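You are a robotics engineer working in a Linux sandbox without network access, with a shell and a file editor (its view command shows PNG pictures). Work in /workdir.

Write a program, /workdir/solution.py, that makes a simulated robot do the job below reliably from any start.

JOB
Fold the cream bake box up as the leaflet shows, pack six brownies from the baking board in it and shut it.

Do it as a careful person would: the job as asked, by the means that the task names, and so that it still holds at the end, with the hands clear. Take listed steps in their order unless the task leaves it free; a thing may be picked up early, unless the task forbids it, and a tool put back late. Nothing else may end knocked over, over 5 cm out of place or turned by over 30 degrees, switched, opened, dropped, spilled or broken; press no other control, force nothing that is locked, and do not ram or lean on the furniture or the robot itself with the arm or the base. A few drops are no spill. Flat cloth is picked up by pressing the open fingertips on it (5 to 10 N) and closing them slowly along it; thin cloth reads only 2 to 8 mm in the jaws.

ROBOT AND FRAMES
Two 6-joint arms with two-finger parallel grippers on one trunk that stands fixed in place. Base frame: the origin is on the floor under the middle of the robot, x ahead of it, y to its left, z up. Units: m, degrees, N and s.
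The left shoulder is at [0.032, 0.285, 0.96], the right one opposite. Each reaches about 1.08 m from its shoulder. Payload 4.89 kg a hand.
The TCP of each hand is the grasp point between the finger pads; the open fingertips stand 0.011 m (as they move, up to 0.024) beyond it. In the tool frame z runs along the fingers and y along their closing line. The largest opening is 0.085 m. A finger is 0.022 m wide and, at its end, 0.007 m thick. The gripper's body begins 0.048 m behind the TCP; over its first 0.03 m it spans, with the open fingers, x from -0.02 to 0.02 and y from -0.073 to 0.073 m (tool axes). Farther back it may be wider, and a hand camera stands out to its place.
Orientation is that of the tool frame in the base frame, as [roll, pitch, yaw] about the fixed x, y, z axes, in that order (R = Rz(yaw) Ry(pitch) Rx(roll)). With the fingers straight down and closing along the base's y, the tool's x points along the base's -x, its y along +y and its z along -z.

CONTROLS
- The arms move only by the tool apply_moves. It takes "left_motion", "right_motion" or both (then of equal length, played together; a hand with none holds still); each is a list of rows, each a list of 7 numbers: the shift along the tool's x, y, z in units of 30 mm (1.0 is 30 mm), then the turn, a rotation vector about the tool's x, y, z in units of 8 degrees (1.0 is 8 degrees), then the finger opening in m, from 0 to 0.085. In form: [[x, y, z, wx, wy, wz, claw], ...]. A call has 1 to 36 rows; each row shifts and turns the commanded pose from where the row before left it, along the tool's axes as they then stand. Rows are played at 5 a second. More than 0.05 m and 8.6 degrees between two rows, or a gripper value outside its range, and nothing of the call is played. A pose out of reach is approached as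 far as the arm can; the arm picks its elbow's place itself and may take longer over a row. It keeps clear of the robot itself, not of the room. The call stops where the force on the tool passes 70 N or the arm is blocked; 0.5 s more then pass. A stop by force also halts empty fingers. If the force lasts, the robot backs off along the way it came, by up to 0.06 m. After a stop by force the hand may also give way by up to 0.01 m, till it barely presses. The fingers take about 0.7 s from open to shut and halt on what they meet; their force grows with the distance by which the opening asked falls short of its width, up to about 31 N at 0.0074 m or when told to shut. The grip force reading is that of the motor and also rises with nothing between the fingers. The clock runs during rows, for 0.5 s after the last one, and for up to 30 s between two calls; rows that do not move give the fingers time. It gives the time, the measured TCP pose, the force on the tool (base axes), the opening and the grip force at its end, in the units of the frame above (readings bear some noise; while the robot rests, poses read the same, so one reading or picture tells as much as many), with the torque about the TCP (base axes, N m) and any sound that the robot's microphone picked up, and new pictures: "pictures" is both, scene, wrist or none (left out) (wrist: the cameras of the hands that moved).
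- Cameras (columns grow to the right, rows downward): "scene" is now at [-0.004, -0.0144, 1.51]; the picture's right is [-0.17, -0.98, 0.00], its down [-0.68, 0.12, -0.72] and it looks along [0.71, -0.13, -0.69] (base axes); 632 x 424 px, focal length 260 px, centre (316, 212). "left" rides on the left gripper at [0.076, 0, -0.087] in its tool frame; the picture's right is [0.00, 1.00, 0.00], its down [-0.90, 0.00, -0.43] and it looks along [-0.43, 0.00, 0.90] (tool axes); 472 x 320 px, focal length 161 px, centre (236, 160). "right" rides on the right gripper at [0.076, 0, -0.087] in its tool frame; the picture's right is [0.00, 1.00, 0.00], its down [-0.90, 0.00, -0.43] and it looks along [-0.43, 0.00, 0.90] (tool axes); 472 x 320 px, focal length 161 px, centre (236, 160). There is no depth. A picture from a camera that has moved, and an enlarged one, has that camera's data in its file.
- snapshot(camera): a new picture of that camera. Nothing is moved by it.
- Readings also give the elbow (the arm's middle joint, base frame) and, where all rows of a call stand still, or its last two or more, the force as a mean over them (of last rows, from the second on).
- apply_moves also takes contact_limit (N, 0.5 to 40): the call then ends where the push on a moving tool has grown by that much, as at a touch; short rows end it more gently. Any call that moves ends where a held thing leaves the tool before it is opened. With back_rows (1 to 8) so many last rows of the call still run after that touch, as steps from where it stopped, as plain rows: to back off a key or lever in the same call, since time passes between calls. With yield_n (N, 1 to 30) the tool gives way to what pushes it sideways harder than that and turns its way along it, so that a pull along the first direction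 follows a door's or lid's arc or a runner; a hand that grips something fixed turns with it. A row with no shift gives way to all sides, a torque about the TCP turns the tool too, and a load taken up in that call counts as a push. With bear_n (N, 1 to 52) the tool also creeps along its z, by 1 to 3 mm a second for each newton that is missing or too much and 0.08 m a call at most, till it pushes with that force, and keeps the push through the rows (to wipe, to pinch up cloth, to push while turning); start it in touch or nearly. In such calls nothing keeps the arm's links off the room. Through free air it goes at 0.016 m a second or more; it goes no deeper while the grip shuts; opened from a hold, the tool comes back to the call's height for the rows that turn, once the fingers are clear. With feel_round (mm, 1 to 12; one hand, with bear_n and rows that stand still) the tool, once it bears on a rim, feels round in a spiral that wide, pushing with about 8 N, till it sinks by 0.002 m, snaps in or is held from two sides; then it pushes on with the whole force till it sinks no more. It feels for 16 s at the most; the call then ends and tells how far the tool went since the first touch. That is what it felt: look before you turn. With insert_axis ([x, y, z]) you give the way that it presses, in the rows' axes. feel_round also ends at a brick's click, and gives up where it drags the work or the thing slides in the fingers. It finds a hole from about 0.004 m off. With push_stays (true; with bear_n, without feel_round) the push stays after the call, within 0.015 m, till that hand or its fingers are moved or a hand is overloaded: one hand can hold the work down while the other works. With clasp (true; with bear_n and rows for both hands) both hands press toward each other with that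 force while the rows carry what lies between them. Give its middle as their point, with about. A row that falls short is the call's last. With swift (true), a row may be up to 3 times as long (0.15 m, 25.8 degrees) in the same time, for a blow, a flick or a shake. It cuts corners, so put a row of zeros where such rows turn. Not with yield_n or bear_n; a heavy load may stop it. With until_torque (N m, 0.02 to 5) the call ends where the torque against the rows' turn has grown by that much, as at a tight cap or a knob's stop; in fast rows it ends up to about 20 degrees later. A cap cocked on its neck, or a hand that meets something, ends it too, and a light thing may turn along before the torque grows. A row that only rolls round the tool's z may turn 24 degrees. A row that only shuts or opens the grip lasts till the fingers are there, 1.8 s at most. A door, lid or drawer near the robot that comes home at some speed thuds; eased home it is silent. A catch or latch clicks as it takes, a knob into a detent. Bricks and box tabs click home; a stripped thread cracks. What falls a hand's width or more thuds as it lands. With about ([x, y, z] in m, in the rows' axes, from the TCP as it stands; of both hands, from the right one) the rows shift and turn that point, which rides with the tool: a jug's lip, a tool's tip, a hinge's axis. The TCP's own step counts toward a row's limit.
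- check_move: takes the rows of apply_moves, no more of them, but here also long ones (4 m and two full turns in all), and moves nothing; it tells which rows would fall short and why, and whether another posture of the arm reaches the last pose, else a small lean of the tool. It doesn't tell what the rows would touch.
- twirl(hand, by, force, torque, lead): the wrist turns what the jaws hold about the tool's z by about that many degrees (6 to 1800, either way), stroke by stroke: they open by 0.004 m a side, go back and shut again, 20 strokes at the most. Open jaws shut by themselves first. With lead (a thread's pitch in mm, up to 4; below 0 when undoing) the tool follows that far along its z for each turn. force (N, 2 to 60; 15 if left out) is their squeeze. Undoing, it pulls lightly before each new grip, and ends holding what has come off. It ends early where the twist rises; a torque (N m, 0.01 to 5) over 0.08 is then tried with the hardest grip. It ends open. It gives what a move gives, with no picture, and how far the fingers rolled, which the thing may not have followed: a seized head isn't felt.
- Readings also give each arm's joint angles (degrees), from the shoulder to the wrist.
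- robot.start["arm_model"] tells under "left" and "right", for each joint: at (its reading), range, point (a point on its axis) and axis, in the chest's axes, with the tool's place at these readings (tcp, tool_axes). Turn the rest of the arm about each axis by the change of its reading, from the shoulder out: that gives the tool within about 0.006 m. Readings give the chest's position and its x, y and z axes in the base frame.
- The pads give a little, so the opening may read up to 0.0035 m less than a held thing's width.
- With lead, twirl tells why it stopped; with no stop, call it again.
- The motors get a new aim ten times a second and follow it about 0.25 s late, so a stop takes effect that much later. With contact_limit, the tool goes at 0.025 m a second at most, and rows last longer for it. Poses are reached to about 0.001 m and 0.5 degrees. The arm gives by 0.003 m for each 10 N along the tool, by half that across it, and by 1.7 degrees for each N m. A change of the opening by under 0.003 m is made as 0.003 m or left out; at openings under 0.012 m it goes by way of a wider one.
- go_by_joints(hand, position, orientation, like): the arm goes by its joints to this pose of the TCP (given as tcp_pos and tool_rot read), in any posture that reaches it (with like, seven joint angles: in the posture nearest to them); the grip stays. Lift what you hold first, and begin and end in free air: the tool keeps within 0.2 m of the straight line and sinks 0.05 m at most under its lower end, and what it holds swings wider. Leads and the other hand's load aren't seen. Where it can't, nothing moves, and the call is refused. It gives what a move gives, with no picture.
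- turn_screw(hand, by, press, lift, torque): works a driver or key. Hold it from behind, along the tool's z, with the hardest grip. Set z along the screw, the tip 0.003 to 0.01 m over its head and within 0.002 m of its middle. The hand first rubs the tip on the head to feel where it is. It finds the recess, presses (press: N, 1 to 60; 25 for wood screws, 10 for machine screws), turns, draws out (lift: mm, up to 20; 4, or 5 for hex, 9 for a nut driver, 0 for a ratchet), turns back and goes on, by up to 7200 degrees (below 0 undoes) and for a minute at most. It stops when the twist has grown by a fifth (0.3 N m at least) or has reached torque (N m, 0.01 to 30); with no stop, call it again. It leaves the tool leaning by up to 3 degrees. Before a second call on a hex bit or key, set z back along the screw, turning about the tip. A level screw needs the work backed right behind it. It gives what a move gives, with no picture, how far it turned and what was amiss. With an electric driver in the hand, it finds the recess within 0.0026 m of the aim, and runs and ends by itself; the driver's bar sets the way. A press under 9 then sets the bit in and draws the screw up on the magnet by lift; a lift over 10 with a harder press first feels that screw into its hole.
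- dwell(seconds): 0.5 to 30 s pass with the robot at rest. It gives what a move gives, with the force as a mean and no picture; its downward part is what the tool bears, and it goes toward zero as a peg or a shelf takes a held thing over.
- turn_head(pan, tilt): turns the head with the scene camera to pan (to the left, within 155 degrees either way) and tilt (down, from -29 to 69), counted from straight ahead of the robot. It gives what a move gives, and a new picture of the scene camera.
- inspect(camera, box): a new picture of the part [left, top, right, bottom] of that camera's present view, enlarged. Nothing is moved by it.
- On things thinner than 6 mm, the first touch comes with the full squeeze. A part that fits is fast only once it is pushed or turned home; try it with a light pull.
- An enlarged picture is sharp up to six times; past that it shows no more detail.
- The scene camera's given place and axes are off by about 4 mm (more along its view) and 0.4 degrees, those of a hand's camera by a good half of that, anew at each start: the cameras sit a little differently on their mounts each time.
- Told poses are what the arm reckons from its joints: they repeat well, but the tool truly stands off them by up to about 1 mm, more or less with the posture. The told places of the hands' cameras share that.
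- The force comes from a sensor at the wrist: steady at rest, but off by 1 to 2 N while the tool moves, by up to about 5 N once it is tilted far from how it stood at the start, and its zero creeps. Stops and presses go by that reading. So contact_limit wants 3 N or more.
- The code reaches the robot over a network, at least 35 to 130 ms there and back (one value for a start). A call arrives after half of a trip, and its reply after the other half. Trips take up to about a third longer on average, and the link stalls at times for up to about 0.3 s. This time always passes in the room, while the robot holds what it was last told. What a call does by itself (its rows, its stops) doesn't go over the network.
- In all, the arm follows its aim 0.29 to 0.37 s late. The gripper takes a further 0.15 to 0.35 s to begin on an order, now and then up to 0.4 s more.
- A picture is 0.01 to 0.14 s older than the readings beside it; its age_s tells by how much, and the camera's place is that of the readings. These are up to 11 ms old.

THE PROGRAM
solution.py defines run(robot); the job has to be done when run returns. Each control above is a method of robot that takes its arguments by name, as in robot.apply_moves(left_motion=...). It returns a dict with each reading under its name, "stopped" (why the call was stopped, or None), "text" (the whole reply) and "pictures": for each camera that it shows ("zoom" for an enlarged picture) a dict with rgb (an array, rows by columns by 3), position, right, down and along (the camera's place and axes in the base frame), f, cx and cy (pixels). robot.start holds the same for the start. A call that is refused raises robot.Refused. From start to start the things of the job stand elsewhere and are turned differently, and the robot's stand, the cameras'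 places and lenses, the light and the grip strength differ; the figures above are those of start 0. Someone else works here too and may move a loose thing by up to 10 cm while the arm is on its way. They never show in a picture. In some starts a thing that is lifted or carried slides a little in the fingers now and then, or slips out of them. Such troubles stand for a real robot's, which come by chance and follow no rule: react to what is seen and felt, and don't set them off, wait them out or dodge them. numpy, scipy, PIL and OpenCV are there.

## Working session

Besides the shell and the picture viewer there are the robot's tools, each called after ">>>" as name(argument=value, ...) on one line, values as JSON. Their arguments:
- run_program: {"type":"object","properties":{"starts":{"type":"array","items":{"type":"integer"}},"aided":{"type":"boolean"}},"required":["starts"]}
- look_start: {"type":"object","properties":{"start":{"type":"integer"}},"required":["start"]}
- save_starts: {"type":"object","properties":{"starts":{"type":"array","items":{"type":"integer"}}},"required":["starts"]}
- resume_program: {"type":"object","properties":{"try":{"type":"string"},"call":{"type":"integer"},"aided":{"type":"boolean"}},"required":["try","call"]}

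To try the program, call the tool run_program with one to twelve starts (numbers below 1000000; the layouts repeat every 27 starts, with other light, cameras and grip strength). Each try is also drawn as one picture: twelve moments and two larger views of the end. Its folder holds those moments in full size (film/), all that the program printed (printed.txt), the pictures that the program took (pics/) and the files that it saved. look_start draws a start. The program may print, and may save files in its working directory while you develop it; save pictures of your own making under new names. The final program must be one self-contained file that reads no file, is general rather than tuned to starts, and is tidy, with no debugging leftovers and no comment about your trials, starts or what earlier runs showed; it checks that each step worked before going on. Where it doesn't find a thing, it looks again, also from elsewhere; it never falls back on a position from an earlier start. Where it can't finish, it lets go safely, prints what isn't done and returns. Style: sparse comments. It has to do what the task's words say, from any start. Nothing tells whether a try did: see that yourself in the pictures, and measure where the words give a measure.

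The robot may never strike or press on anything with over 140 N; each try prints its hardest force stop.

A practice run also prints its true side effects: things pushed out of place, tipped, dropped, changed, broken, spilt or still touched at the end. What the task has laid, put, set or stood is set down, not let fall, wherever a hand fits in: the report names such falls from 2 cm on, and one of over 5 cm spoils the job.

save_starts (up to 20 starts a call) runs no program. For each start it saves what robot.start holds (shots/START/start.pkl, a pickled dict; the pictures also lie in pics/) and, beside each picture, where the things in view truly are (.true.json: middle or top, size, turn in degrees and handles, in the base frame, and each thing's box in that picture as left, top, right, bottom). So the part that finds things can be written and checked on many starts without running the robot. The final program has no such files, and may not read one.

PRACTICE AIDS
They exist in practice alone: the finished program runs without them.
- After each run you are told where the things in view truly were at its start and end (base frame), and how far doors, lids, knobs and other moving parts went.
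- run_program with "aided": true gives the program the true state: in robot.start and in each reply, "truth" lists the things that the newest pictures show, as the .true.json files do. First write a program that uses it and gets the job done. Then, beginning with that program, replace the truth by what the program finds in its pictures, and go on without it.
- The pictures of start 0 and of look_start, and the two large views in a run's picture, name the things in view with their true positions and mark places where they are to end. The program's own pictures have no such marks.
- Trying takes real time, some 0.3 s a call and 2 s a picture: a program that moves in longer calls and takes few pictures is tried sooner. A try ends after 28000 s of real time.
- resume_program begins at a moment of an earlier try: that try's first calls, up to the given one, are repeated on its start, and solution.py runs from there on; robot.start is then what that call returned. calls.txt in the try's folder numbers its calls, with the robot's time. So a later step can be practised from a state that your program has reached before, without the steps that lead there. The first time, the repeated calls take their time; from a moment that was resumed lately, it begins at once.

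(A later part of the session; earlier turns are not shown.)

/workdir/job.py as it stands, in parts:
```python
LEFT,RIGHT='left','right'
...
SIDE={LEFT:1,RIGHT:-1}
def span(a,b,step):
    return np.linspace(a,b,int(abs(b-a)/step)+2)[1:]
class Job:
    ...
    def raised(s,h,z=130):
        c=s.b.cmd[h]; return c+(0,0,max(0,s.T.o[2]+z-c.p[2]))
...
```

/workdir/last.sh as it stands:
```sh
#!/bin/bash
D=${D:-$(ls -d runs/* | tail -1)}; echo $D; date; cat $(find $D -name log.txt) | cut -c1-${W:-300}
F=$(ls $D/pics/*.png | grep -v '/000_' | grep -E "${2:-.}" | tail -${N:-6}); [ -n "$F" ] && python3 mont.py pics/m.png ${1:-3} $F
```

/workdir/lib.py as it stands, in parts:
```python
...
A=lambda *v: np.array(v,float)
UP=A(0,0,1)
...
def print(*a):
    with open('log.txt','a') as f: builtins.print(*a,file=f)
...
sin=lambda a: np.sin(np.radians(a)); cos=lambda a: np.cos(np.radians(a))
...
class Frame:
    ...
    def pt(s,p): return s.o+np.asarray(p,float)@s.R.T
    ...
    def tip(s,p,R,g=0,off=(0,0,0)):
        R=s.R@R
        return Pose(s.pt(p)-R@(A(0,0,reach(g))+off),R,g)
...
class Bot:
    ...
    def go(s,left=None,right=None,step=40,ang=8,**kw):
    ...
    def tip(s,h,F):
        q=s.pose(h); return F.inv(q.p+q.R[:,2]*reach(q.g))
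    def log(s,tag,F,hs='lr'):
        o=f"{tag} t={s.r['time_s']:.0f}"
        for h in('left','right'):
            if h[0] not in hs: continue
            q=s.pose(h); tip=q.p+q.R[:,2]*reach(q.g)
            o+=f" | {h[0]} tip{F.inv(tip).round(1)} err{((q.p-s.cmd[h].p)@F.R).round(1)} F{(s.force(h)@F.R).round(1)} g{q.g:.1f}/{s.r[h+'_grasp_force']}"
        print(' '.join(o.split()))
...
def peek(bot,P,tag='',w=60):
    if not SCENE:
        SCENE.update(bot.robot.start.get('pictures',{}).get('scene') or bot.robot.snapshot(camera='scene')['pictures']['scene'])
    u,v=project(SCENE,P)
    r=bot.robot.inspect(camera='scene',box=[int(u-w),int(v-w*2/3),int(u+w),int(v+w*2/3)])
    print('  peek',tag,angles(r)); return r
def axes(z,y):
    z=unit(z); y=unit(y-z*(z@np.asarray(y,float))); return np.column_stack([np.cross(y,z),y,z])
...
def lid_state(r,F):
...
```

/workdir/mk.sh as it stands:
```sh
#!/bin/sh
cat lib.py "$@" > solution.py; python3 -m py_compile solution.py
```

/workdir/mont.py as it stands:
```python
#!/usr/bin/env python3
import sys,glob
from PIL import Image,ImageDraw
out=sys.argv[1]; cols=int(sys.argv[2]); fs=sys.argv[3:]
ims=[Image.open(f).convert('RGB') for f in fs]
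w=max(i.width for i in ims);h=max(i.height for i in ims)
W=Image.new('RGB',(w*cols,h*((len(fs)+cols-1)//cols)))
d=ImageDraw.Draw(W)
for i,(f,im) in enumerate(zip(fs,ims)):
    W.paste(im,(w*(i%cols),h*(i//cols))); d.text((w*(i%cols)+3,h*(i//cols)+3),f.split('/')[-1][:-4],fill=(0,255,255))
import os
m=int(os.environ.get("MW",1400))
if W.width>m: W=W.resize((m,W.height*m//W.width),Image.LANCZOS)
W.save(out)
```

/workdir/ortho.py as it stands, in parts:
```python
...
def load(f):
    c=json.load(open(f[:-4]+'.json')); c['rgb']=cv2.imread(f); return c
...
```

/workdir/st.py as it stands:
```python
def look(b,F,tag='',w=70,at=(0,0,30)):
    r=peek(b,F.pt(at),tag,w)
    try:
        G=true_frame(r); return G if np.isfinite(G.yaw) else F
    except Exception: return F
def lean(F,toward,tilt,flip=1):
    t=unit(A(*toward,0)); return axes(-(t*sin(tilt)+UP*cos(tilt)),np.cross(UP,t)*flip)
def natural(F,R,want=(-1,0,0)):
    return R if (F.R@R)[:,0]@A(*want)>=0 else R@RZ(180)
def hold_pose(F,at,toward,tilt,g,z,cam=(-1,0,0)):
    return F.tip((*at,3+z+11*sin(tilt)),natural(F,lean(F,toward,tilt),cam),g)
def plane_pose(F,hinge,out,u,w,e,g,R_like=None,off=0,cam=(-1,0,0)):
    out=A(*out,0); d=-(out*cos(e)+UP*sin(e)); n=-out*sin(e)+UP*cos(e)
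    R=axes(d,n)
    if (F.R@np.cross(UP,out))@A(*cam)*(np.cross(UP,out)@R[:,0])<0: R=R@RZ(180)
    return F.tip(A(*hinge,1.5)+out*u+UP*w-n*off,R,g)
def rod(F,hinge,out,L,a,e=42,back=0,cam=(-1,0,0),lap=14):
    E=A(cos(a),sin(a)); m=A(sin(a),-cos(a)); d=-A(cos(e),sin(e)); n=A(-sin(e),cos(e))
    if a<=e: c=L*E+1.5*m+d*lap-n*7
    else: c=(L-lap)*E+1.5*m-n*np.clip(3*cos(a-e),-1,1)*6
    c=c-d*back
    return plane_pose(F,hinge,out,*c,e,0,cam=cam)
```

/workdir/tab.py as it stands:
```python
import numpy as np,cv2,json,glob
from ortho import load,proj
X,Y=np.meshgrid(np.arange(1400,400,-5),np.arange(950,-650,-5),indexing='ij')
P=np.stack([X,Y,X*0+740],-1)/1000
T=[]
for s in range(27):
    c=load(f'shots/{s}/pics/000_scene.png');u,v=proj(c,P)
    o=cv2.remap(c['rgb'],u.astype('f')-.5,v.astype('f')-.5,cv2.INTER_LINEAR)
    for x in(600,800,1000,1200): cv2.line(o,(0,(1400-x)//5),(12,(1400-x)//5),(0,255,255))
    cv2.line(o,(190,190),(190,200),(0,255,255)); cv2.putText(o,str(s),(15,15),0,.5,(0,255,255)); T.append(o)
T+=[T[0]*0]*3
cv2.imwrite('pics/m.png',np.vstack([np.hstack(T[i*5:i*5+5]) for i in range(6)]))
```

```bash
cd /workdir; W=240 N=12 bash last.sh 4; tail -17 runs/029_start2/calls.txt | tr '\n' ';'
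```

```text
runs/029_start2
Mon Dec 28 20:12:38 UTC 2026
hold t=339 | l tip[361. 246.2 200.2] err[-0.2 0.9 0.6] F[ 0.4 0.2 -1.5] g0.0/28.8 | r tip[-0.2 -5.9 6.6] err[-0.2 -0.9 14.7] F[ 0.6 5.4 27.1] g44.9/6.3
lid up t=349 | l tip[ 63.7 213.5 155.7] err[-0.4 1. -1. ] F[-0.7 1.1 -3.8] g0.0/28.7 | r tip[-2. -6.5 6.6] err[-2. -1.5 14.8] F[-2.8 3.8 26.8] g44.9/6.6
  peek  box[0.861, 0.034, 0.741],92.0,0 fw=89 iw=90 lbe=91 lf=81 ls=90 rfe=90 rlw=46 rs=91 wt=89
lid up t=352 | l tip[ 64.2 104.4 194.4] err[ 0.1 0.4 -2. ] F[-1.4 0.5 -2.6] g0.0/28.3 | r tip[-1.9 -6.6 6.6] err[-1.9 -1.6 14.8] F[-2.6 3.8 27.2] g44.9/5.5
  peek  box[0.861, 0.034, 0.741],92.0,0 bw=83 iw=90 l=10 lbe=91 lf=81 ls=90 rlw=46 rs=91 wt=89
   ! the right wrist leant on something, up to 8 N
lid up t=353 | l tip[ 65.1 73.8 194. ] err[ 1. 2.9 -1.8] F[ 1.7 11.3 -1.6] g0.0/26.0 | r tip[-1.8 -7.8 6.5] err[-1.9 -2.7 14.7] F[ 1.5 2.6 26.6] g44.4/5.3
  peek  box[0.862, 0.034, 0.741],91.0,0 bw=90 iw=90 l=11 lbe=91 lf=80 ls=90 rlw=46 rs=91 wt=89
   ! the right wrist leant on something, up to 8 N
  peek rest box[0.862, 0.034, 0.741],91.0,0 bw=79 iw=90 l=7 lbe=91 llw=46 ls=90 rbe=92 rs=91 wt=89
  peek lid up box[0.862, 0.034, 0.741],91.0,0 bw=31 l=-1 lbe=91 lf=80 llw=46 ls=90 rlw=46
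   F [246.8 -62.7   0. ] 90.8
carry left R 0 0
pinch t=372 | l tip[86.9 20.4 22.2] err[ 0.2 0.4 -1.6] F[ 0.5 -0.1 -0.8] g2.9/30.3
moved t=374 | l tip[86.6 20.6 22.3] err[-0.1 0.6 -1.5] F[ 0.6 0.2 -1.1] g2.9/30.5
  peek carried box[0.745, 0.007, 0.741],90.0,0 bw=31 l=-2 lbe=91 lf=80 lfe=90 llw=46 ls=90
   F [129.8 -89.7   0. ] 90.2
  peek board box[0.745, 0.007, 0.741],90.0,0 l=-2 lbe=91 lf=80 llw=46 rbe=92 rlw=46 rs=91
6
grip 46 t=387 | r tip[-248.7 -162.4 16.3] err[-1. 1.1 -0.7] F[-0. -1.1 0.4] g46.8/3.5
placed t=392 | r tip[ 34.1 -46.2 11.1] err[ 0.5 -0.3 0.6] F[ 0.3 -0.9 1.9] g46.8/3.6
open t=393 | r tip[ 33.2 -46.5 10.7] err[-0.5 -0.5 0.3] F[ 0.4 -0.5 3.2] g55.9/0.5
grip 46 t=400 | r tip[-323.4 -127.6 15.2] err[-0.9 0.8 -1.8] F[-0.6 -0.4 -0.7] g46.8/2.9
placed t=405 | r tip[33.8 0.7 9.5] err[ 0.3 -0.4 -1. ] F[-0. -1. -0.7] g46.8/3.0
open t=406 | r tip[34. 0.4 9.7] err[ 0.4 -0.6 -0.7] F[0.1 0.8 1.4] g55.6/0.3
grip 46 t=414 | r tip[-365.7 -23.2 14.8] err[ 0.6 1.1 -2.1] F[-0.4 -0.3 -1.2] g46.0/4.3
placed t=419 | r tip[34.4 48.1 9.5] err[ 0.8 0. -0.9] F[-0.1 -0.7 -0.6] g46.0/4.2
open t=420 | r tip[34.9 48.3 10. ] err[ 1.3 0.2 -0.4] F[ 0.4 -1.1 2.2] g55.9/0.8
grip 46 t=428 | r tip[-396.7 -91.4 15.1] err[ 0.7 1.7 -1.9] F[-0. -0.3 -0.4] g46.8/3.6
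placed t=432 | r tip[-33.1 -46.5 13.2] err[ 0.5 -0.5 2.6] F[-0.2 1.1 7.7] g47.3/3.6
open t=434 | r tip[-32.8 -46.4 12.9] err[ 0.9 -0.3 2.4] F[1.9 0.2 7.6] g55.9/0.9
grip 46 t=441 | r tip[-289.7 -59. 14.5] err[ 0.6 0.4 -2.4] F[-0.1 -0.1 -1.4] g46.4/3.5
placed t=445 | r tip[-32.5 0.7 11.7] err[ 1.1 -0.3 1.3] F[ 0.5 -0.1 5.2] g46.4/3.9
open t=446 | r tip[-32.3 0.5 11.4] err[ 1.4 -0.4 1.1] F[ 1.5 -0.1 6. ] g55.2/0.8
grip 46 t=452 | r tip[-214.5 -93.7 15.5] err[ 1.1 -0. -1.2] F[-0.4 -1.6 1.2] g44.9/5.7
placed t=456 | r tip[-32.4 47.5 8.3] err[ 1.2 -0.4 -1.9] F[ 1.2 -0.3 0. ] g44.9/5.0
open t=458 | r tip[-31.9 47.8 9.1] err[ 1.7 -0.1 -1.3] F[ 1. -1. 2.9] g55.6/1.0
  peek packed box[0.745, 0.004, 0.741],91.0,0 bw=31 l=-2 lbe=91 lf=80 lfe=90 llw=46 ls=89
[([29.0, -45.0, 14.0], 180.0), ([33.0, 3.0, 14.0], -179.0), ([35.0, 48.0, 14.0], -180.0), ([-41.0, -48.0, 14.0], -179.0), ([-37.0, 1.0, 14.0], -179.0), ([-34.0, 47.0, 14.0], -180.0)]
  peek packed box[0.745, 0.004, 0.741],91.0,0 bw=31 l=-2 lbe=91 lf=80 lfe=90 llw=46 ls=89
   F [129.8 -93.2   0. ] 90.6
wings t=467 | l tip[ 86.1 222.6 116.9] err[ 0.6 0.6 -0.8] F[ 2.4 -0.7 -3.7] g0.0/29.0 | r tip[-84.6 221.3 115.6] err[ 0.9 -0.5 -2.1] F[-1.3 0.6 0.5] g0.0/28.4
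  peek  box[0.745, 0.004, 0.741],90.0,0 bw=30 l=-1 lbe=91 lf=80 llw=90 ls=89 rbe=92 rlw=91
      lid@[135.8  27. ] bw~30 lid flap@[286.8 110. ]
at (np.float64(60.0), np.float64(3.25)) t=470 | l tip[ 85.1 149.3 164. ] err[-0.4 0.9 -0.5] F[ 1.2 0.2 -2.9] g0.0/29.0 | r tip[-84.4 148. 162.4] err[ 1.1 -0.2 -2.2] F[-0.1 0.2 0.9] g0.0/28.6
  peek  box[0.746, 0.004, 0.741],91.0,0 bw=54 l=3 lbe=91 lf=80 llw=91 ls=89 rbe=92 rlw=91
      lid@[119.8  43. ] bw~56 lid flap@[213.9 188. ]
at (np.float64(88.0), np.float64(6.75)) t=473 | l tip[ 85. 56.1 168.9] err[-0.5 1. -0.4] F[ 0.5 0.9 -2.2] g0.0/29.1 | r tip[-85.1 55.2 167.8] err[ 0.3 0.3 -1.6] F[-0.5 -1. 1.7] g0.0/28.8
  peek  box[0.746, 0.004, 0.741],91.0,0 bw=80 l=8 lbe=91 lf=80 llw=90 ls=89 rbe=92 rlw=92 rs=91
      lid@[98.8 52. ] bw~82 lid flap@[102.8 225. ]
at (88, np.float64(30.0)) t=475 | l tip[ 85.2 10.6 144. ] err[-0.3 0.6 -0.3] F[ 1.4 -1.5 -3. ] g0.0/29.5 | r tip[-85.4 9.6 142.6] err[ 0. -0.2 -1.8] F[0.3 0.4 1.7] g0.0/28.9
  peek  box[0.746, 0.004, 0.741],91.0,0 l=18 lbe=91 lf=80 llw=90 ls=89 rbe=92 rlw=91 rs=91 wt=89
      lid@[89.8 52. ] bw~92 lid flap@[ 35.8 217. ]
at (88, np.float64(45.0)) t=476 | l tip[ 85.2 -11.4 119.5] err[-0.3 0.9 0.1] F[ 1.9 0.6 -2.1] g0.0/29.4 | r tip[-85.8 -12.6 117.8] err[-0.3 -0. -1.7] F[ 0.2 -0.6 1.6] g0.0/28.9
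  peek  box[0.746, 0.004, 0.741],91.0,0 l=33 lbe=91 lf=80 llw=89 ls=89 rbe=92 rlw=92 rs=91 wt=89
      lid@[89.8 52. ] bw~92 lid flap@[ -6.2 197. ]
at (88, np.float64(58.0)) t=478 | l tip[ 85. -25.3 93.7] err[-0.5 0.6 -0. ] F[ 1.1 -0.7 -3.4] g0.0/29.2 | r tip[-85.3 -26.1 92. ] err[ 0.1 0. -1.8] F[ 0.5 -1. 2.1] g0.0/28.5
  peek  box[0.746, 0.004, 0.741],91.0,0 iw=90 l=47 lbe=91 lf=80 llw=90 ls=89 rlw=92 rs=91 wt=89
      lid@[89.8 52. ] bw~92 lid flap@[-37.2 170. ]
356.71712040901184
229 459.2 s apply_moves;230 461.4 s apply_moves;231 461.5 s inspect;232 461.6 s inspect;233 464.4 s apply_moves;234 467.3 s apply_moves;235 467.4 s inspect;236 470.2 s apply_moves;237 470.3 s inspect;238 473.1 s apply_moves;239 473.3 s inspect;240 474.9 s apply_moves;241 475.0 s inspect;242 476.4 s apply_moves;243 476.5 s inspect;244 478.0 s apply_moves;245 478.1 s inspect;
```

View /workdir/pics/m.png

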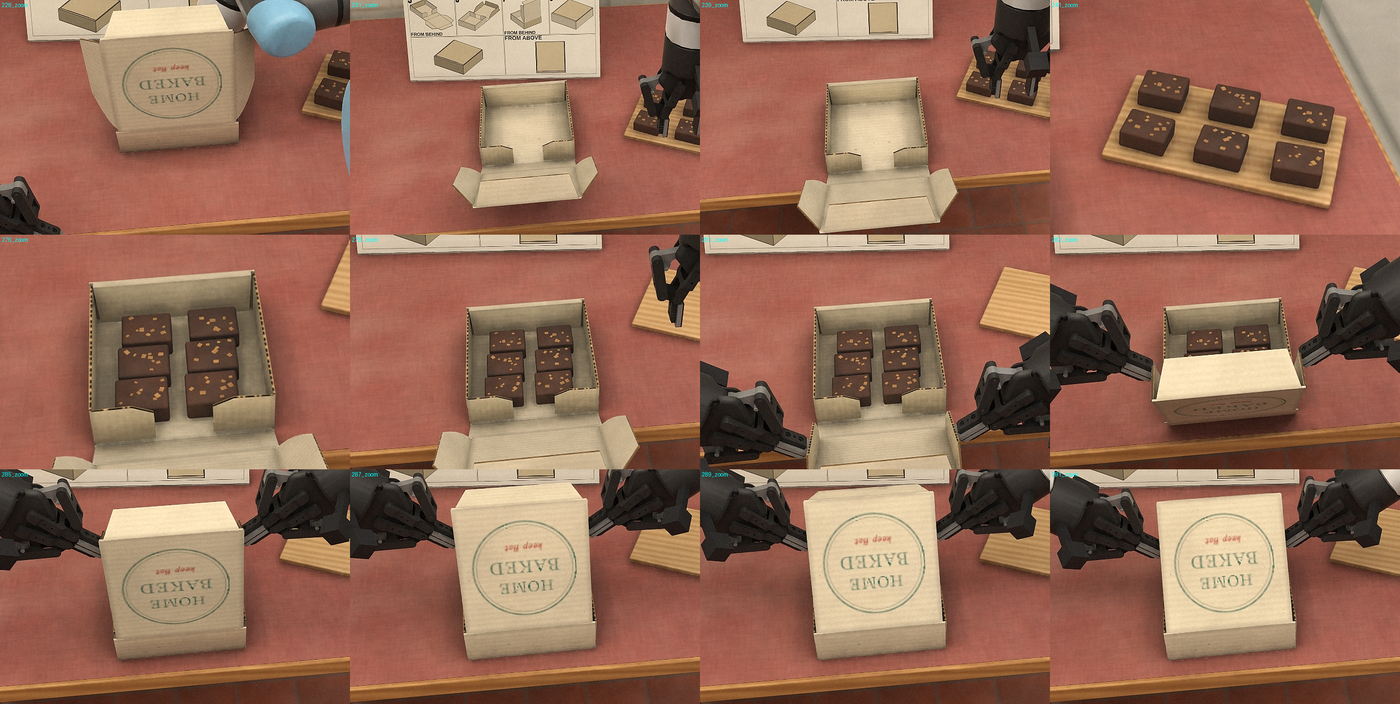

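```bash
cd /workdir
cat >> job.py <<'E'
    def lid_point(s,bw,lid,u,w):
        t=bw+lid
        return A(0,91.5+51.2*cos(bw),1.5+51.2*sin(bw))+A(0,cos(t),sin(t))*u+A(0,-sin(t),cos(t))*w
    def poke(s,p,normal,d):
        R=natural(s.F,axes(d,UP),s.T.R@A(-1,0,0))
        corner=max((R@A(x,y,0) for x in(-11,11) for y in(-7,7)),key=lambda c:-c@normal)
        return s.F.tip(p-normal*(corner@normal),R,0)
    def top_pose(s,sx,bw,lid,off=0,u=135):
        t=bw+lid; M=A(0,sin(t),-cos(t))
        return s.poke(s.lid_point(bw,lid,u,-1.5-off)+(sx*15,0,0),M,-A(sx*.55,.35,.75))
    def flap_pose(s,sx,bw,lid,a,off=0,r=17):
        t=bw+lid+a; M=A(0,sin(t),-cos(t))
        return s.poke(s.lid_point(bw,lid,172.8,0)+A(0,cos(t),sin(t))*r+M*(1.5+off)+(sx*40,0,0),M,-A(sx*cos(42)*cos(25),-cos(42)*sin(25),sin(42)))
E
cat > e17.py <<'E'
def run(robot):
    s=j=Job(robot,Frame(615,97,0),Frame(745.3,3.8,90.6)); b=j.b; F=s.F
    def see(t=''): lid_state(peek(b,F.pt((0,0,70)),t,60),F)
    both=lambda f: {h:f(h,SIDE[h]) for h in(LEFT,RIGHT)}
    W=s.wing_pose
    b.go(**both(lambda h,sx: [W(sx,88,a,95) for a in span(58,71,4)]),step=15); b.log('deep',F); see()
    b.go(**both(lambda h,sx: [W(sx,88,71,95,out=o)+(0,0,o/2) for o in(3,6,12,30)]),step=15); b.log('rel',F); see()
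    b.go(right=[s.raised(RIGHT,190),s.top_pose(-1,90,55,25)],left=[s.raised(LEFT,150),s.flap_pose(1,90,66,80,25)]); see()
    b.go(right=[s.top_pose(-1,90,a) for a in span(52,70,3)],step=8); b.log('top',F); see()
    b.hold=RIGHT
    b.go(left=[s.flap_pose(1,90,70,a) for a in span(70,106,6)],step=8); b.log('flap',F); see()
    for a0,a1 in((70,76),(76,79)):
        b.go(right=[s.top_pose(-1,90,a) for a in span(a0,a1,2)],left=[s.flap_pose(1,90,a,106) for a in span(a0,a1,2)],step=8); b.log(f'in {a1}',F); see()
    b.go(left=[s.flap_pose(1,90,79,106,15),s.flap_pose(1,90,79,106,15)+F.R@A(60,0,60)],step=12); see()
    for a0,a1 in((79,86),(86,91),(91,94)):
        b.go(right=[s.top_pose(-1,90,a) for a in span(a0,a1,2)],step=8); b.log(f'down {a1}',F); see()
    b.go(right=[s.top_pose(-1,90,94)]*20); b.hold=None
    b.go(right=[s.top_pose(-1,90,90,15)]*5,step=4); see('rel')
    robot.dwell(seconds=10); see('10s')
    robot.dwell(seconds=30); see('40s')
E
sh mk.sh st.py job.py e17.py
```

```text
(no output)
```

>>> resume_program(try="029_start2", call=245, aided=true)

```text
start 2: the program ran to its end; ended at 550 s after 30 calls; force stops 0; side effects: none; picture: runs/030_start2/film.png
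truly, at the start (base frame, m): cream bake box middle [0.767, 0.048, 0.741], turned -14.0 degrees; brownie middle [0.909, -0.24, 0.761], turned 155.0 degrees; cream bake box inside top [0.768, 0.05, 0.743], turned -14.0 degrees; brownie middle [0.874, -0.315, 0.761], turned 155.0 degrees; brownie middle [0.77, -0.359, 0.761], turned 158.0 degrees; brownie middle [0.839, -0.39, 0.761], turned 155.0 degrees; brownie middle [0.805, -0.283, 0.761], turned 153.0 degrees; brownie middle [0.839, -0.208, 0.761], turned 151.0 degrees; cream bake box left side middle [0.659, 0.075, 0.741], turned to 0.0 degrees (shut 90.0, open 0.0); cream bake box left back ear middle [0.687, 0.189, 0.741], turned to 0.0 degrees (shut 90.0, open 0.0); cream bake box back wall middle [0.796, 0.162, 0.741], turned to -0.0 degrees (shut 90.0, open 0.0); cream bake box left front ear middle [0.63, -0.039, 0.741], turned to -0.0 degrees (shut 90.0, open 0.0); cream bake box left lid wing middle [0.725, 0.299, 0.741], turned to 0.0 degrees (shut 90.0, open 0.0); cream bake box lid middle [0.823, 0.271, 0.741], turned to 0.0 degrees (shut 90.0, open 0.0); cream bake box front wall middle [0.739, -0.065, 0.741], turned to -0.0 degrees (shut 90.0, open 0.0); cream bake box wall top middle [0.732, -0.093, 0.741], turned to -0.0 degrees (shut 90.0, open 0.0)
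truly, at the end (base frame, m): cream bake box middle [0.743, -0.01, 0.741], turned 89.0 degrees; brownie middle [0.789, 0.021, 0.754], turned 178.0 degrees; cream bake box inside top [0.741, -0.01, 0.743], turned 89.0 degrees; brownie middle [0.695, -0.039, 0.754], turned 178.0 degrees; cream bake box lid middle [0.738, -0.01, 0.789], turned to 91.7 degrees (shut 90.0, open 0.0); cream bake box wall top middle [0.831, -0.011, 0.793], turned to 89.3 degrees (shut 90.0, open 0.0); cream bake box inner wall middle [0.827, -0.011, 0.767], turned to 89.9 degrees (shut 90.0, open 0.0); cream bake box lid flap middle [0.824, -0.011, 0.765], turned to 88.6 degrees (shut 90.0, open 0.0); cream bake box front wall middle [0.835, -0.011, 0.767], turned to 89.4 degrees (shut 90.0, open 0.0); cream bake box left lid wing middle [0.739, -0.092, 0.769], turned to 87.9 degrees (shut 90.0, open 0.0); cream bake box left side middle [0.741, -0.097, 0.767], turned to 89.5 degrees (shut 90.0, open 0.0); cream bake box right front ear middle [0.832, 0.046, 0.767], turned to 89.6 degrees (shut 90.0, open 0.0); cream bake box right lid wing middle [0.742, 0.073, 0.769], turned to 87.9 degrees (shut 90.0, open 0.0); cream bake box right side middle [0.744, 0.077, 0.767], turned to 89.8 degrees (shut 90.0, open 0.0); cream bake box back wall middle [0.651, -0.008, 0.767], turned to 90.5 degrees (shut 90.0, open 0.0); cream bake box left back ear middle [0.654, -0.066, 0.767], turned to 91.2 degrees (shut 90.0, open 0.0)
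truly, parts that move: cream bake box left side turns from 90 (shut) to 0 (open) degrees: 0 at the start, 0 to 90.2 on the way, 89.5 at the end; cream bake box left back ear turns from 90 (shut) to 0 (open) degrees: 0 at the start, 0 to 91.5 on the way, 91.2 at the end; cream bake box back wall turns from 90 (shut) to 0 (open) degrees: -0 at the start, -0 to 90.5 on the way, 90.5 at the end; cream bake box left front ear turns from 90 (shut) to 0 (open) degrees: -0 at the start, -0 to -0 on the way, -0 at the end; cream bake box left lid wing turns from 90 (shut) to 0 (open) degrees: 0 at the start, 0 to 90.9 on the way, 87.9 at the end; cream bake box lid turns from 90 (shut) to 0 (open) degrees: 0 at the start, -1.5 to 91.7 on the way, 91.7 at the end; cream bake box front wall turns from 90 (shut) to 0 (open) degrees: -0 at the start, -0 to 89.4 on the way, 89.4 at the end; cream bake box wall top turns from 90 (shut) to 0 (open) degrees: -0 at the start, -0 to 89.3 on the way, 89.3 at the end
```

```bash
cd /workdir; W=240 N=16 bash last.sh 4
```

```text
runs/030_start2
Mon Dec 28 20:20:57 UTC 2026
deep t=480 | l tip[ 85.7 -33.7 65.6] err[ 0.2 -0.3 -0.1] F[ 0.9 -0.8 -3.1] g0.0/29.0 | r tip[-85.5 -33.7 66. ] err[ 0. -0.3 0.2] F[ 0.3 -1.3 2.3] g0.0/28.5
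  peek  box[0.747, 0.004, 0.741],91.0,0 iw=90 l=60 lbe=91 lf=80 llw=90 ls=89 rlw=91 rs=91 wt=89
      lid@[89.3 52. ] bw~92 lid flap@[-60.7 138. ]
rel t=482 | l tip[115.1 -33.1 79.7] err[-0.4 0.2 -1. ] F[-1.5 -0.8 -3.9] g0.0/29.3 | r tip[-114.8 -33.3 80.7] err[ 0.7 0.2 -0.1] F[ 3.1 -0.5 0.2] g0.0/28.4
  peek  box[0.747, 0.004, 0.741],91.0,0 l=60 lbe=91 lf=80 llw=87 ls=89 rbe=92 rlw=88 rs=90 wt=89
      lid@[89.3 52. ] bw~92 lid flap@[-60.7 139. ]
  peek  box[0.754, -0.007, 0.741],85.0,0 bw=90 iw=90 l=60 lf=80 llw=87 ls=89 rlw=88 rs=90 wt=89
      lid@[82.3 52. ] bw~100 lid flap@[-66.5 138. ]
top t=487 | l tip[ 39.6 -105.2 127.9] err[-0.4 0.5 -1.2] F[-0.3 -1. -3.6] g0.0/29.1 | r tip[-14.7 -32.2 107. ] err[0.2 0.3 0.5] F[ 2.5 -0.2 2.3] g0.0/28.6
  peek  box[0.754, -0.007, 0.741],86.0,0 bw=90 iw=90 l=67 lf=80 llw=87 ls=89 rlw=88 rs=90 wt=89
      lid@[82.3 52. ] bw~100 lid flap@[-76.5 119. ]
flap t=490 | l tip[ 39.8 -85.6 95.4] err[-0.2 -0.5 -0.4] F[-0.4 -2.5 -1.8] g0.0/29.0 | r tip[-14.8 -32.5 106.4] err[ 0.1 -0. -0. ] F[ 1.8 -0.8 0.4] g0.0/28.4
  peek  box[0.743, -0.01, 0.741],89.0,0 bw=90 iw=90 l=69 lf=97 llw=87 ls=89 rlw=88 rs=90 wt=89
      lid@[94.4 52. ] bw~87 lid flap@[-67.5 113. ]
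in 76 t=492 | l tip[ 39.6 -89.7 76.1] err[-0.4 -0.5 -1. ] F[-0.5 -1.6 -2.7] g0.0/28.8 | r tip[-14.5 -37.8 93.2] err[ 0.3 -0.3 0.5] F[ 2.2 -1.3 1.3] g0.0/28.4
  peek  box[0.743, -0.01, 0.741],89.0,0 bw=90 iw=90 l=75 lf=98 llw=87 ls=89 rlw=88 rs=90 wt=89
      lid@[93.4 52. ] bw~88 lid flap@[-73.5  97. ]
in 79 t=493 | l tip[ 39.6 -91.2 67. ] err[-0.5 -0.7 -0.5] F[-0.4 -2.4 -2.8] g0.0/29.4 | r tip[-14.8 -39.4 85.5] err[ 0.1 0.1 -0.1] F[ 2. -0.3 0.8] g0.0/28.1
  peek  box[0.743, -0.01, 0.741],89.0,0 bw=90 iw=90 l=78 lf=97 llw=88 ls=89 rlw=88 rs=90 wt=89
      lid@[93.4 52. ] bw~88 lid flap@[-75.5  88. ]
  peek  box[0.743, -0.01, 0.741],89.0,0 bw=90 iw=90 l=78 lf=96 llw=88 ls=89 rlw=88 rs=90 wt=89
      lid@[93.4 52. ] bw~88 lid flap@[-75.5  88. ]
down 86 t=498 | l tip[ 99.9 -105.9 125.3] err[-0.1 -0.5 -0.9] F[-1.2 -0.6 -4.1] g0.0/28.7 | r tip[-14.9 -42.4 68.8] err[-0. 0.2 0.1] F[ 2.6 -1. 2. ] g0.0/28.5
  peek  box[0.743, -0.01, 0.741],89.0,0 bw=90 iw=90 l=84 lf=94 llw=88 ls=89 rlw=88 rs=90 wt=89
      lid@[93.4 52. ] bw~88 lid flap@[-78.5  68. ]
down 91 t=499 | l tip[ 99.9 -105.8 125.3] err[-0.1 -0.4 -0.9] F[-1.2 -1.2 -3.8] g0.0/28.9 | r tip[-15. -43.2 57.7] err[-0.2 0.4 1. ] F[ 2.3 -2.5 2.5] g0.0/28.3
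  peek  box[0.743, -0.01, 0.741],89.0,0 fw=89 iw=90 l=89 lf=91 llw=88 ls=89 rlw=88 rs=90 wt=89
      lid@[93.4 52. ] bw~88 lid flap@[-79.5  55. ]
down 94 t=501 | l tip[ 99.9 -105.8 125.4] err[-0.1 -0.4 -0.8] F[-1.5 -1. -3.5] g0.0/29.0 | r tip[-15.1 -42.9 51.2] err[-0.2 0.6 0.9] F[ 2. -1.4 3.3] g0.0/28.7
  peek  box[0.743, -0.01, 0.741],89.0,0 fw=89 iw=90 l=92 lf=89 llw=88 ls=89 rfe=90 rlw=88 wt=89
      lid@[93.4 52. ] bw~88 lid flap@[-78.5  46. ]
  peek rel box[0.743, -0.01, 0.741],89.0,0 fw=89 iw=90 l=92 lf=89 llw=88 ls=90 rfe=90 rlw=88 wt=89
      lid@[93.4 52. ] bw~88 lid flap@[-78.5  46. ]
  peek 10s box[0.743, -0.01, 0.741],89.0,0 fw=89 iw=90 l=92 lf=89 llw=88 ls=90 rfe=90 rlw=88 wt=89
      lid@[93.4 52. ] bw~88 lid flap@[-78.5  46. ]
  peek 40s box[0.743, -0.01, 0.741],89.0,0 fw=89 iw=90 l=92 lf=89 llw=88 ls=90 rfe=90 rlw=88 wt=89
      lid@[93.4 52. ] bw~88 lid flap@[-78.5  46. ]
```

View /workdir/pics/m.png

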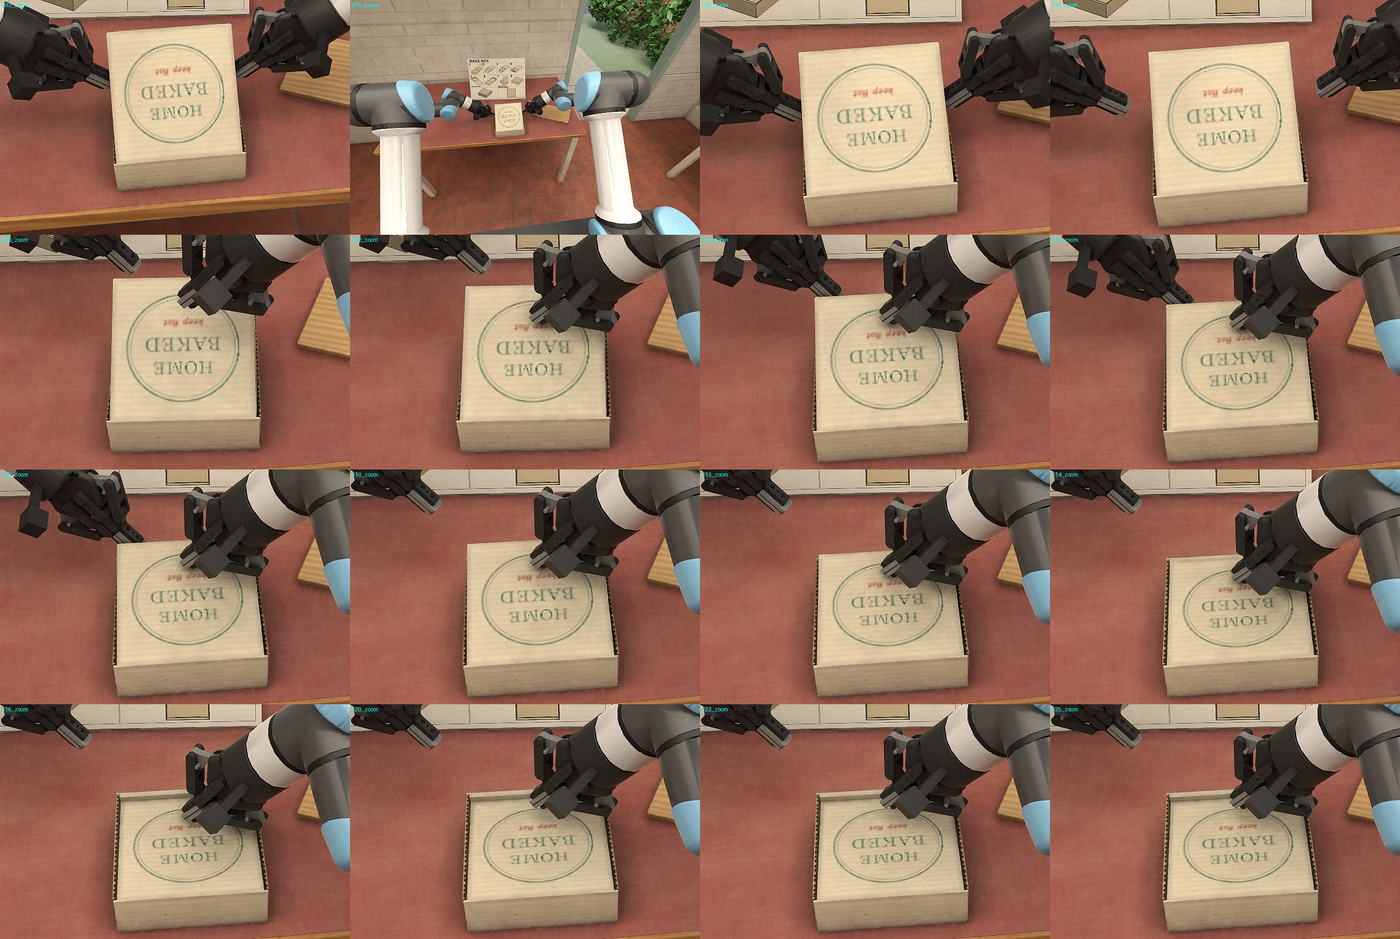

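```bash
cd /workdir
cat ortho.py; ls runs/029_start2/pics | head -8; python3 tab.py; sed -n 1,12p runs/023_start2/log.txt | cut -c1-200
```

```text
import json,numpy as np,cv2,sys,glob
def load(f):
    c=json.load(open(f[:-4]+'.json')); c['rgb']=cv2.imread(f); return c
def proj(c,P):
    d=P-np.array(c['position']); z=d@np.array(c['along'])
    return c['cx']+c['f']*(d@np.array(c['right']))/z, c['cy']+c['f']*(d@np.array(c['down']))/z
if __name__=='__main__':
    a=np.radians(6.4); c0=np.array([0.8424,0.0877,0.743]); ex=np.array([np.cos(a),np.sin(a),0]); ey=np.array([-np.sin(a),np.cos(a),0])
    S=3
    Y,X=np.meshgrid(np.arange(-220,380,1/S),np.arange(-150,150,1/S))
    P=c0+X[...,None]*ex/1000+Y[...,None]*ey/1000
    out=np.zeros(X.shape+(3,),np.uint8)
    for f in ['runs/003_start4/pics/003_zoom.png']+[f'runs/004_start4/pics/{i:03d}_zoom.png' for i in (15,16,11,12,6,7,2,3)]:
        c=load(f);u,v=proj(c,P); h,w=c['rgb'].shape[:2]
        m=(u>1)&(v>1)&(u<w-2)&(v<h-2)
        out[m]=cv2.remap(c['rgb'],u.astype('f')-.5,v.astype('f')-.5,cv2.INTER_CUBIC)[m]
    for y in range(-200,380,50): cv2.line(out,((y+220)*S,0),((y+220)*S,20),(0,0,0)); cv2.putText(out,str(y),((y+220)*S+2,30),0,.5,(0,0,0))
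    for x in range(-100,150,50): cv2.line(out,(0,(x+150)*S),(20,(x+150)*S),(0,0,0)); cv2.putText(out,str(x),(2,(x+150)*S-3),0,.5,(0,0,0))
    cv2.imwrite('pics/ortho.png',out)
215_zoom.json
215_zoom.png
221_scene.json
221_scene.png
222_zoom.json
222_zoom.png
224_zoom.json
224_zoom.png
carry left L 0 0
pinch t=232 | l tip[-86. 19.7 23.9] err[ 0.6 -0.4 0.1] F[-0.7 0.3 -1. ] g2.9/30.6
moved t=236 | l tip[-86.7 20.2 24. ] err[-0.1 0.1 0.2] F[-0.2 0. -1.8] g2.9/30.0
  peek carried box[0.764, 0.096, 0.742],0.0,0 bw=-0 fw=90 l=0 lbe=92 lf=0 lfe=90 llw=0 wt=80
   F [149.3  -0.6   0. ] -0.3
seat t=247 | r tip[ 0.3 -86.9 54.7] err[ 0.3 -0.1 0.7] F[-0.3 0.3 0.2] g0.0/26.3
  peek  box[0.764, 0.096, 0.742],0.0,0 fw=90 iw=99 lfe=90 ls=90 rbe=92 rfe=90 rs=91 wt=80
   ! heard: click, click
seat t=249 | r tip[ 0.3 -86.8 54.3] err[0.3 0. 4.3] F[-1.8 -0.6 6.8] g0.0/26.5
  peek  box[0.764, 0.096, 0.741],0.0,0 fw=90 iw=98 lfe=90 ls=90 rbe=92 rfe=90 rs=91 wt=81
seat t=250 | r tip[ 0.4 -86. 54. ] err[0.4 0.7 8. ] F[-3. 0.5 12.7] g0.0/25.6
  peek  box[0.764, 0.096, 0.741],0.0,0 fw=90 iw=96 lfe=90 ls=90 rbe=92 rfe=90 rs=91 wt=83
```

View /workdir/pics/m.png

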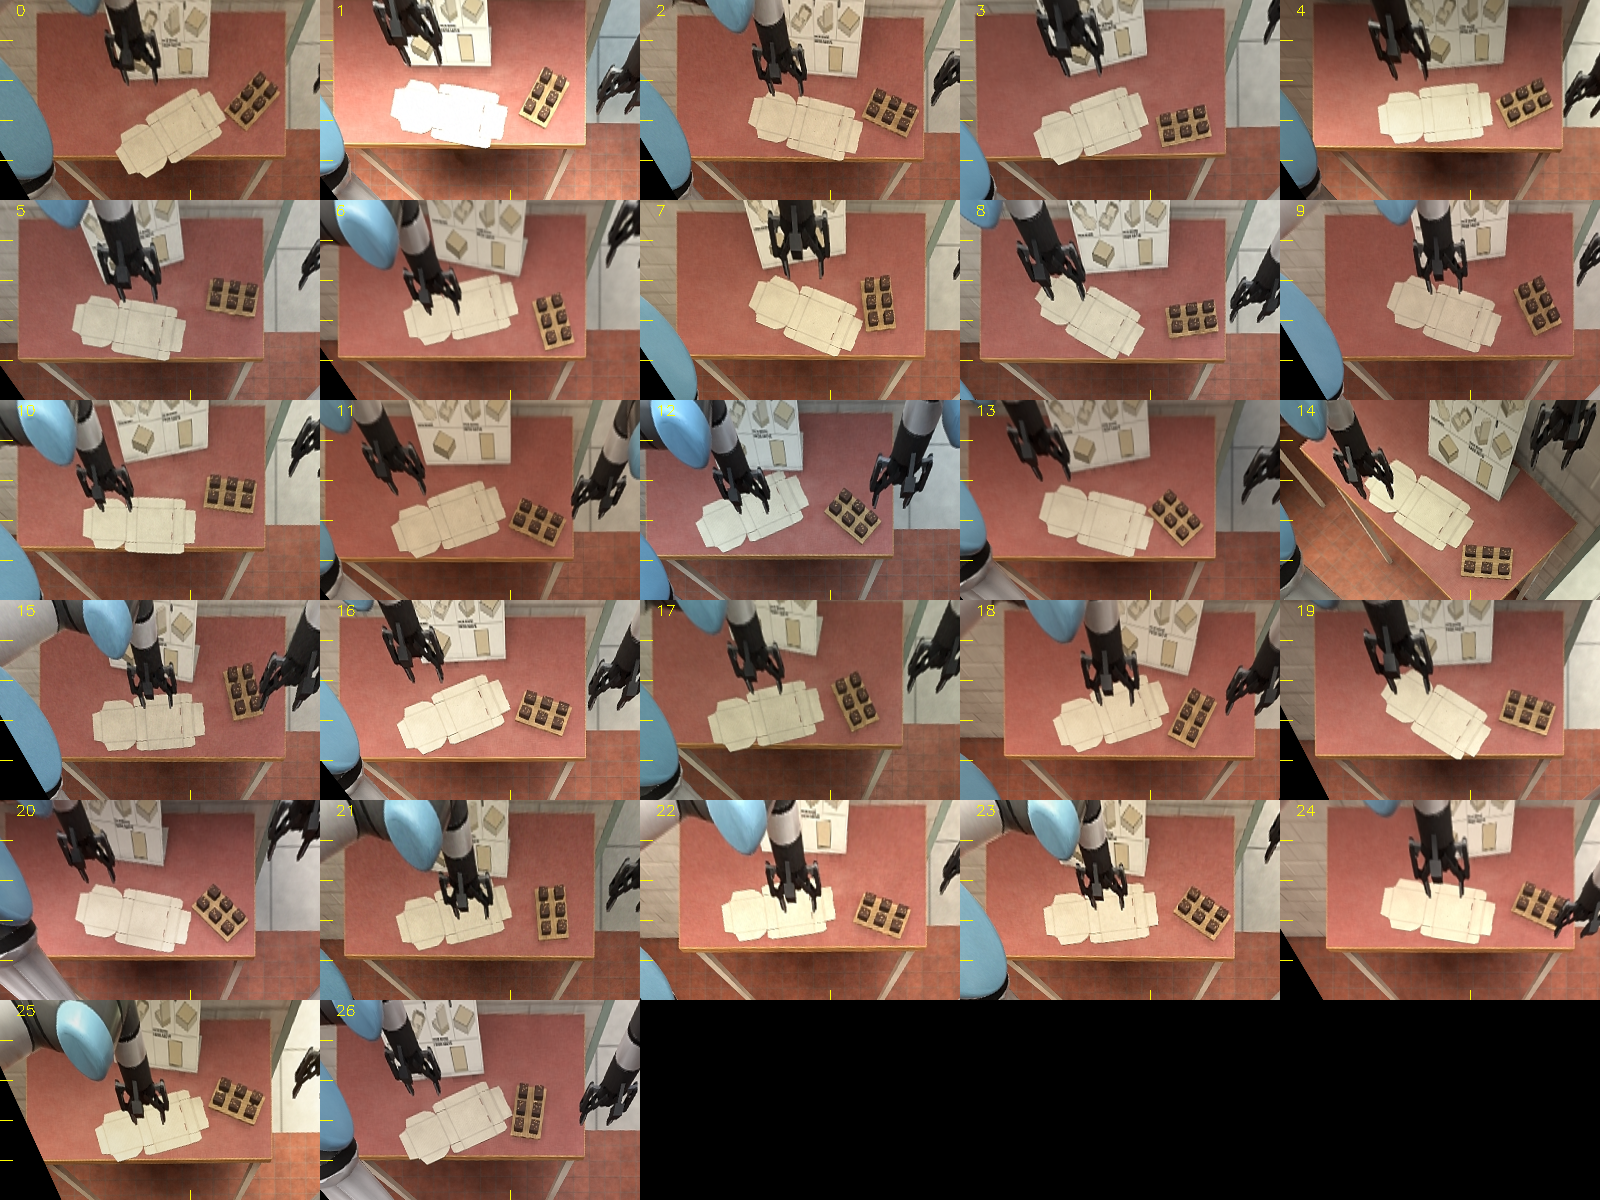

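View /workdir/pics/ortho.png

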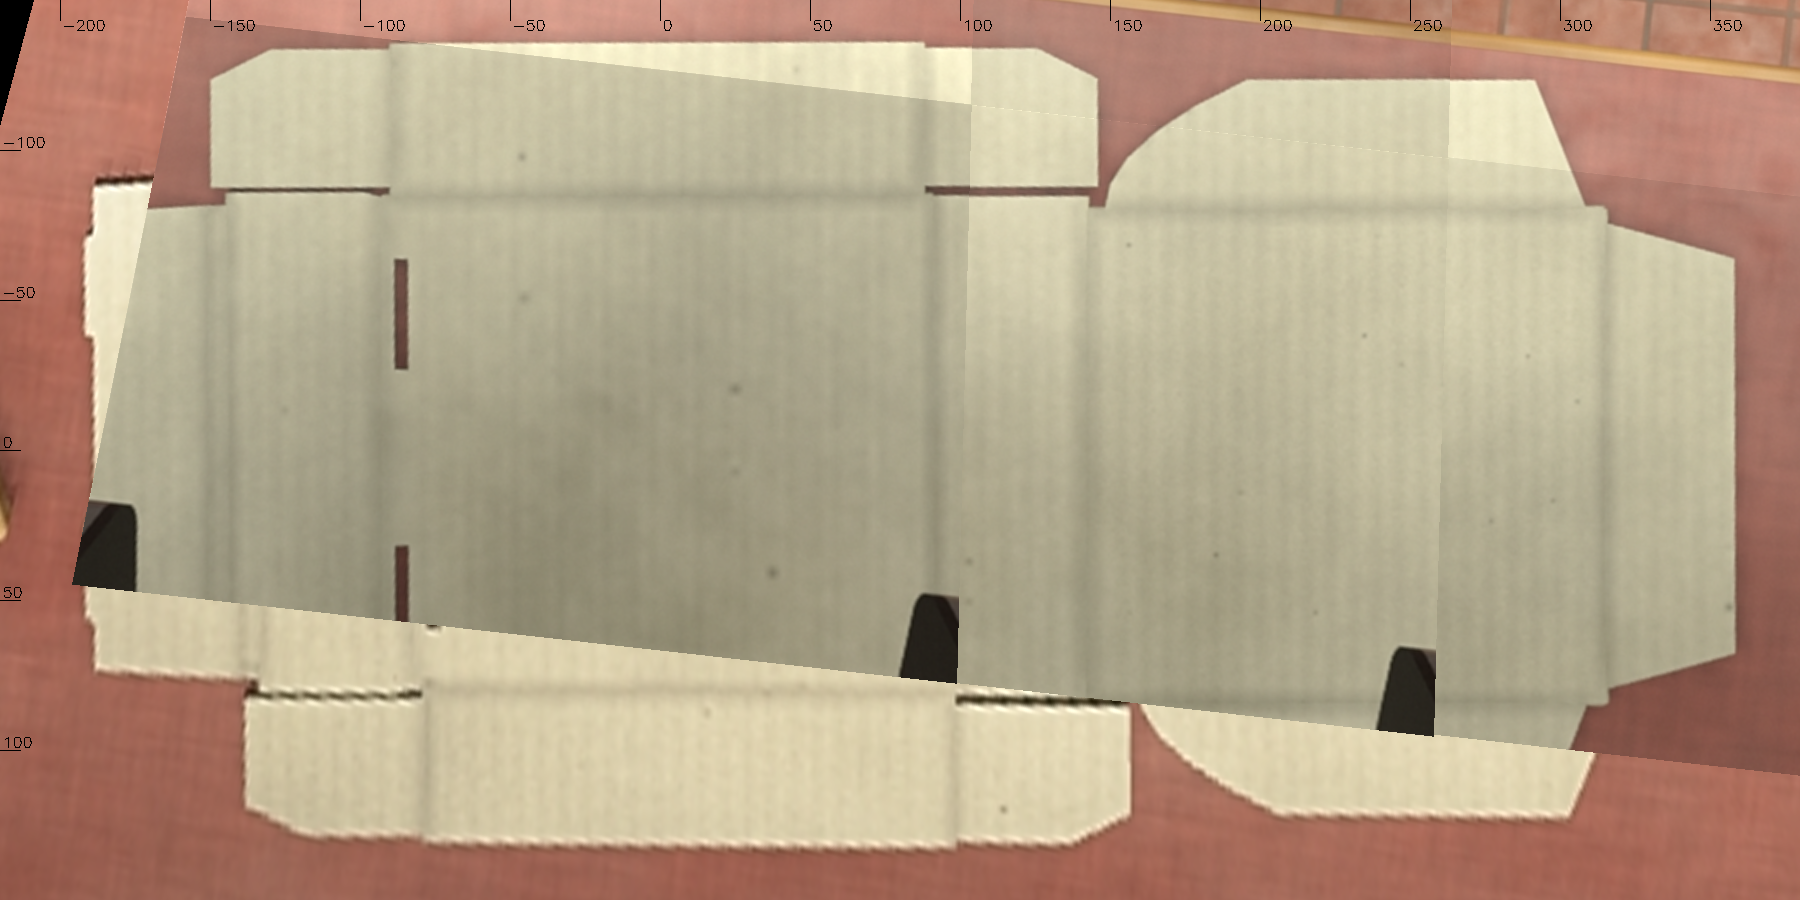

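```bash
cd /workdir; cat runs/029_start2/pics/222_zoom.json; echo; cat shots/1/pics/000_left.json; echo; nproc; free -g | head -2; python3 -c "
import pickle
st=pickle.load(open('shots/1/start.pkl','rb')); print({k:v for k,v in st['pictures']['left'].items() if k!='rgb'})"
```

```text
{"position": [-0.0043, -0.0098, 1.5104], "right": [-0.1156, -0.9933, -0.0002], "down": [-0.6823, 0.0796, -0.7267], "along": [0.7219, -0.0839, -0.6869], "f": 1328.0, "cx": 487.4, "cy": 216.5, "age_s": 0.112}
{"position": [0.5735, 0.2578, 1.1349], "right": [0.0001, 1.0, 0.0005], "down": [0.9028, -0.0003, 0.4299], "along": [0.4299, 0.0004, -0.9028], "f": 161.2, "cx": 236.0, "cy": 160.0, "age_s": 0.027}
2
               total        used        free      shared  buff/cache   available
Mem:               3           0           3           0           0           3
{'position': array([0.5735, 0.2578, 1.1349]), 'right': array([1.e-04, 1.e+00, 5.e-04]), 'down': array([ 9.028e-01, -3.000e-04,  4.299e-01]), 'along': array([ 4.299e-01,  4.000e-04, -9.028e-01]), 'f': 161.2, 'cx': 236.0, 'cy': 160.0, 'age_s': 0.027}
```

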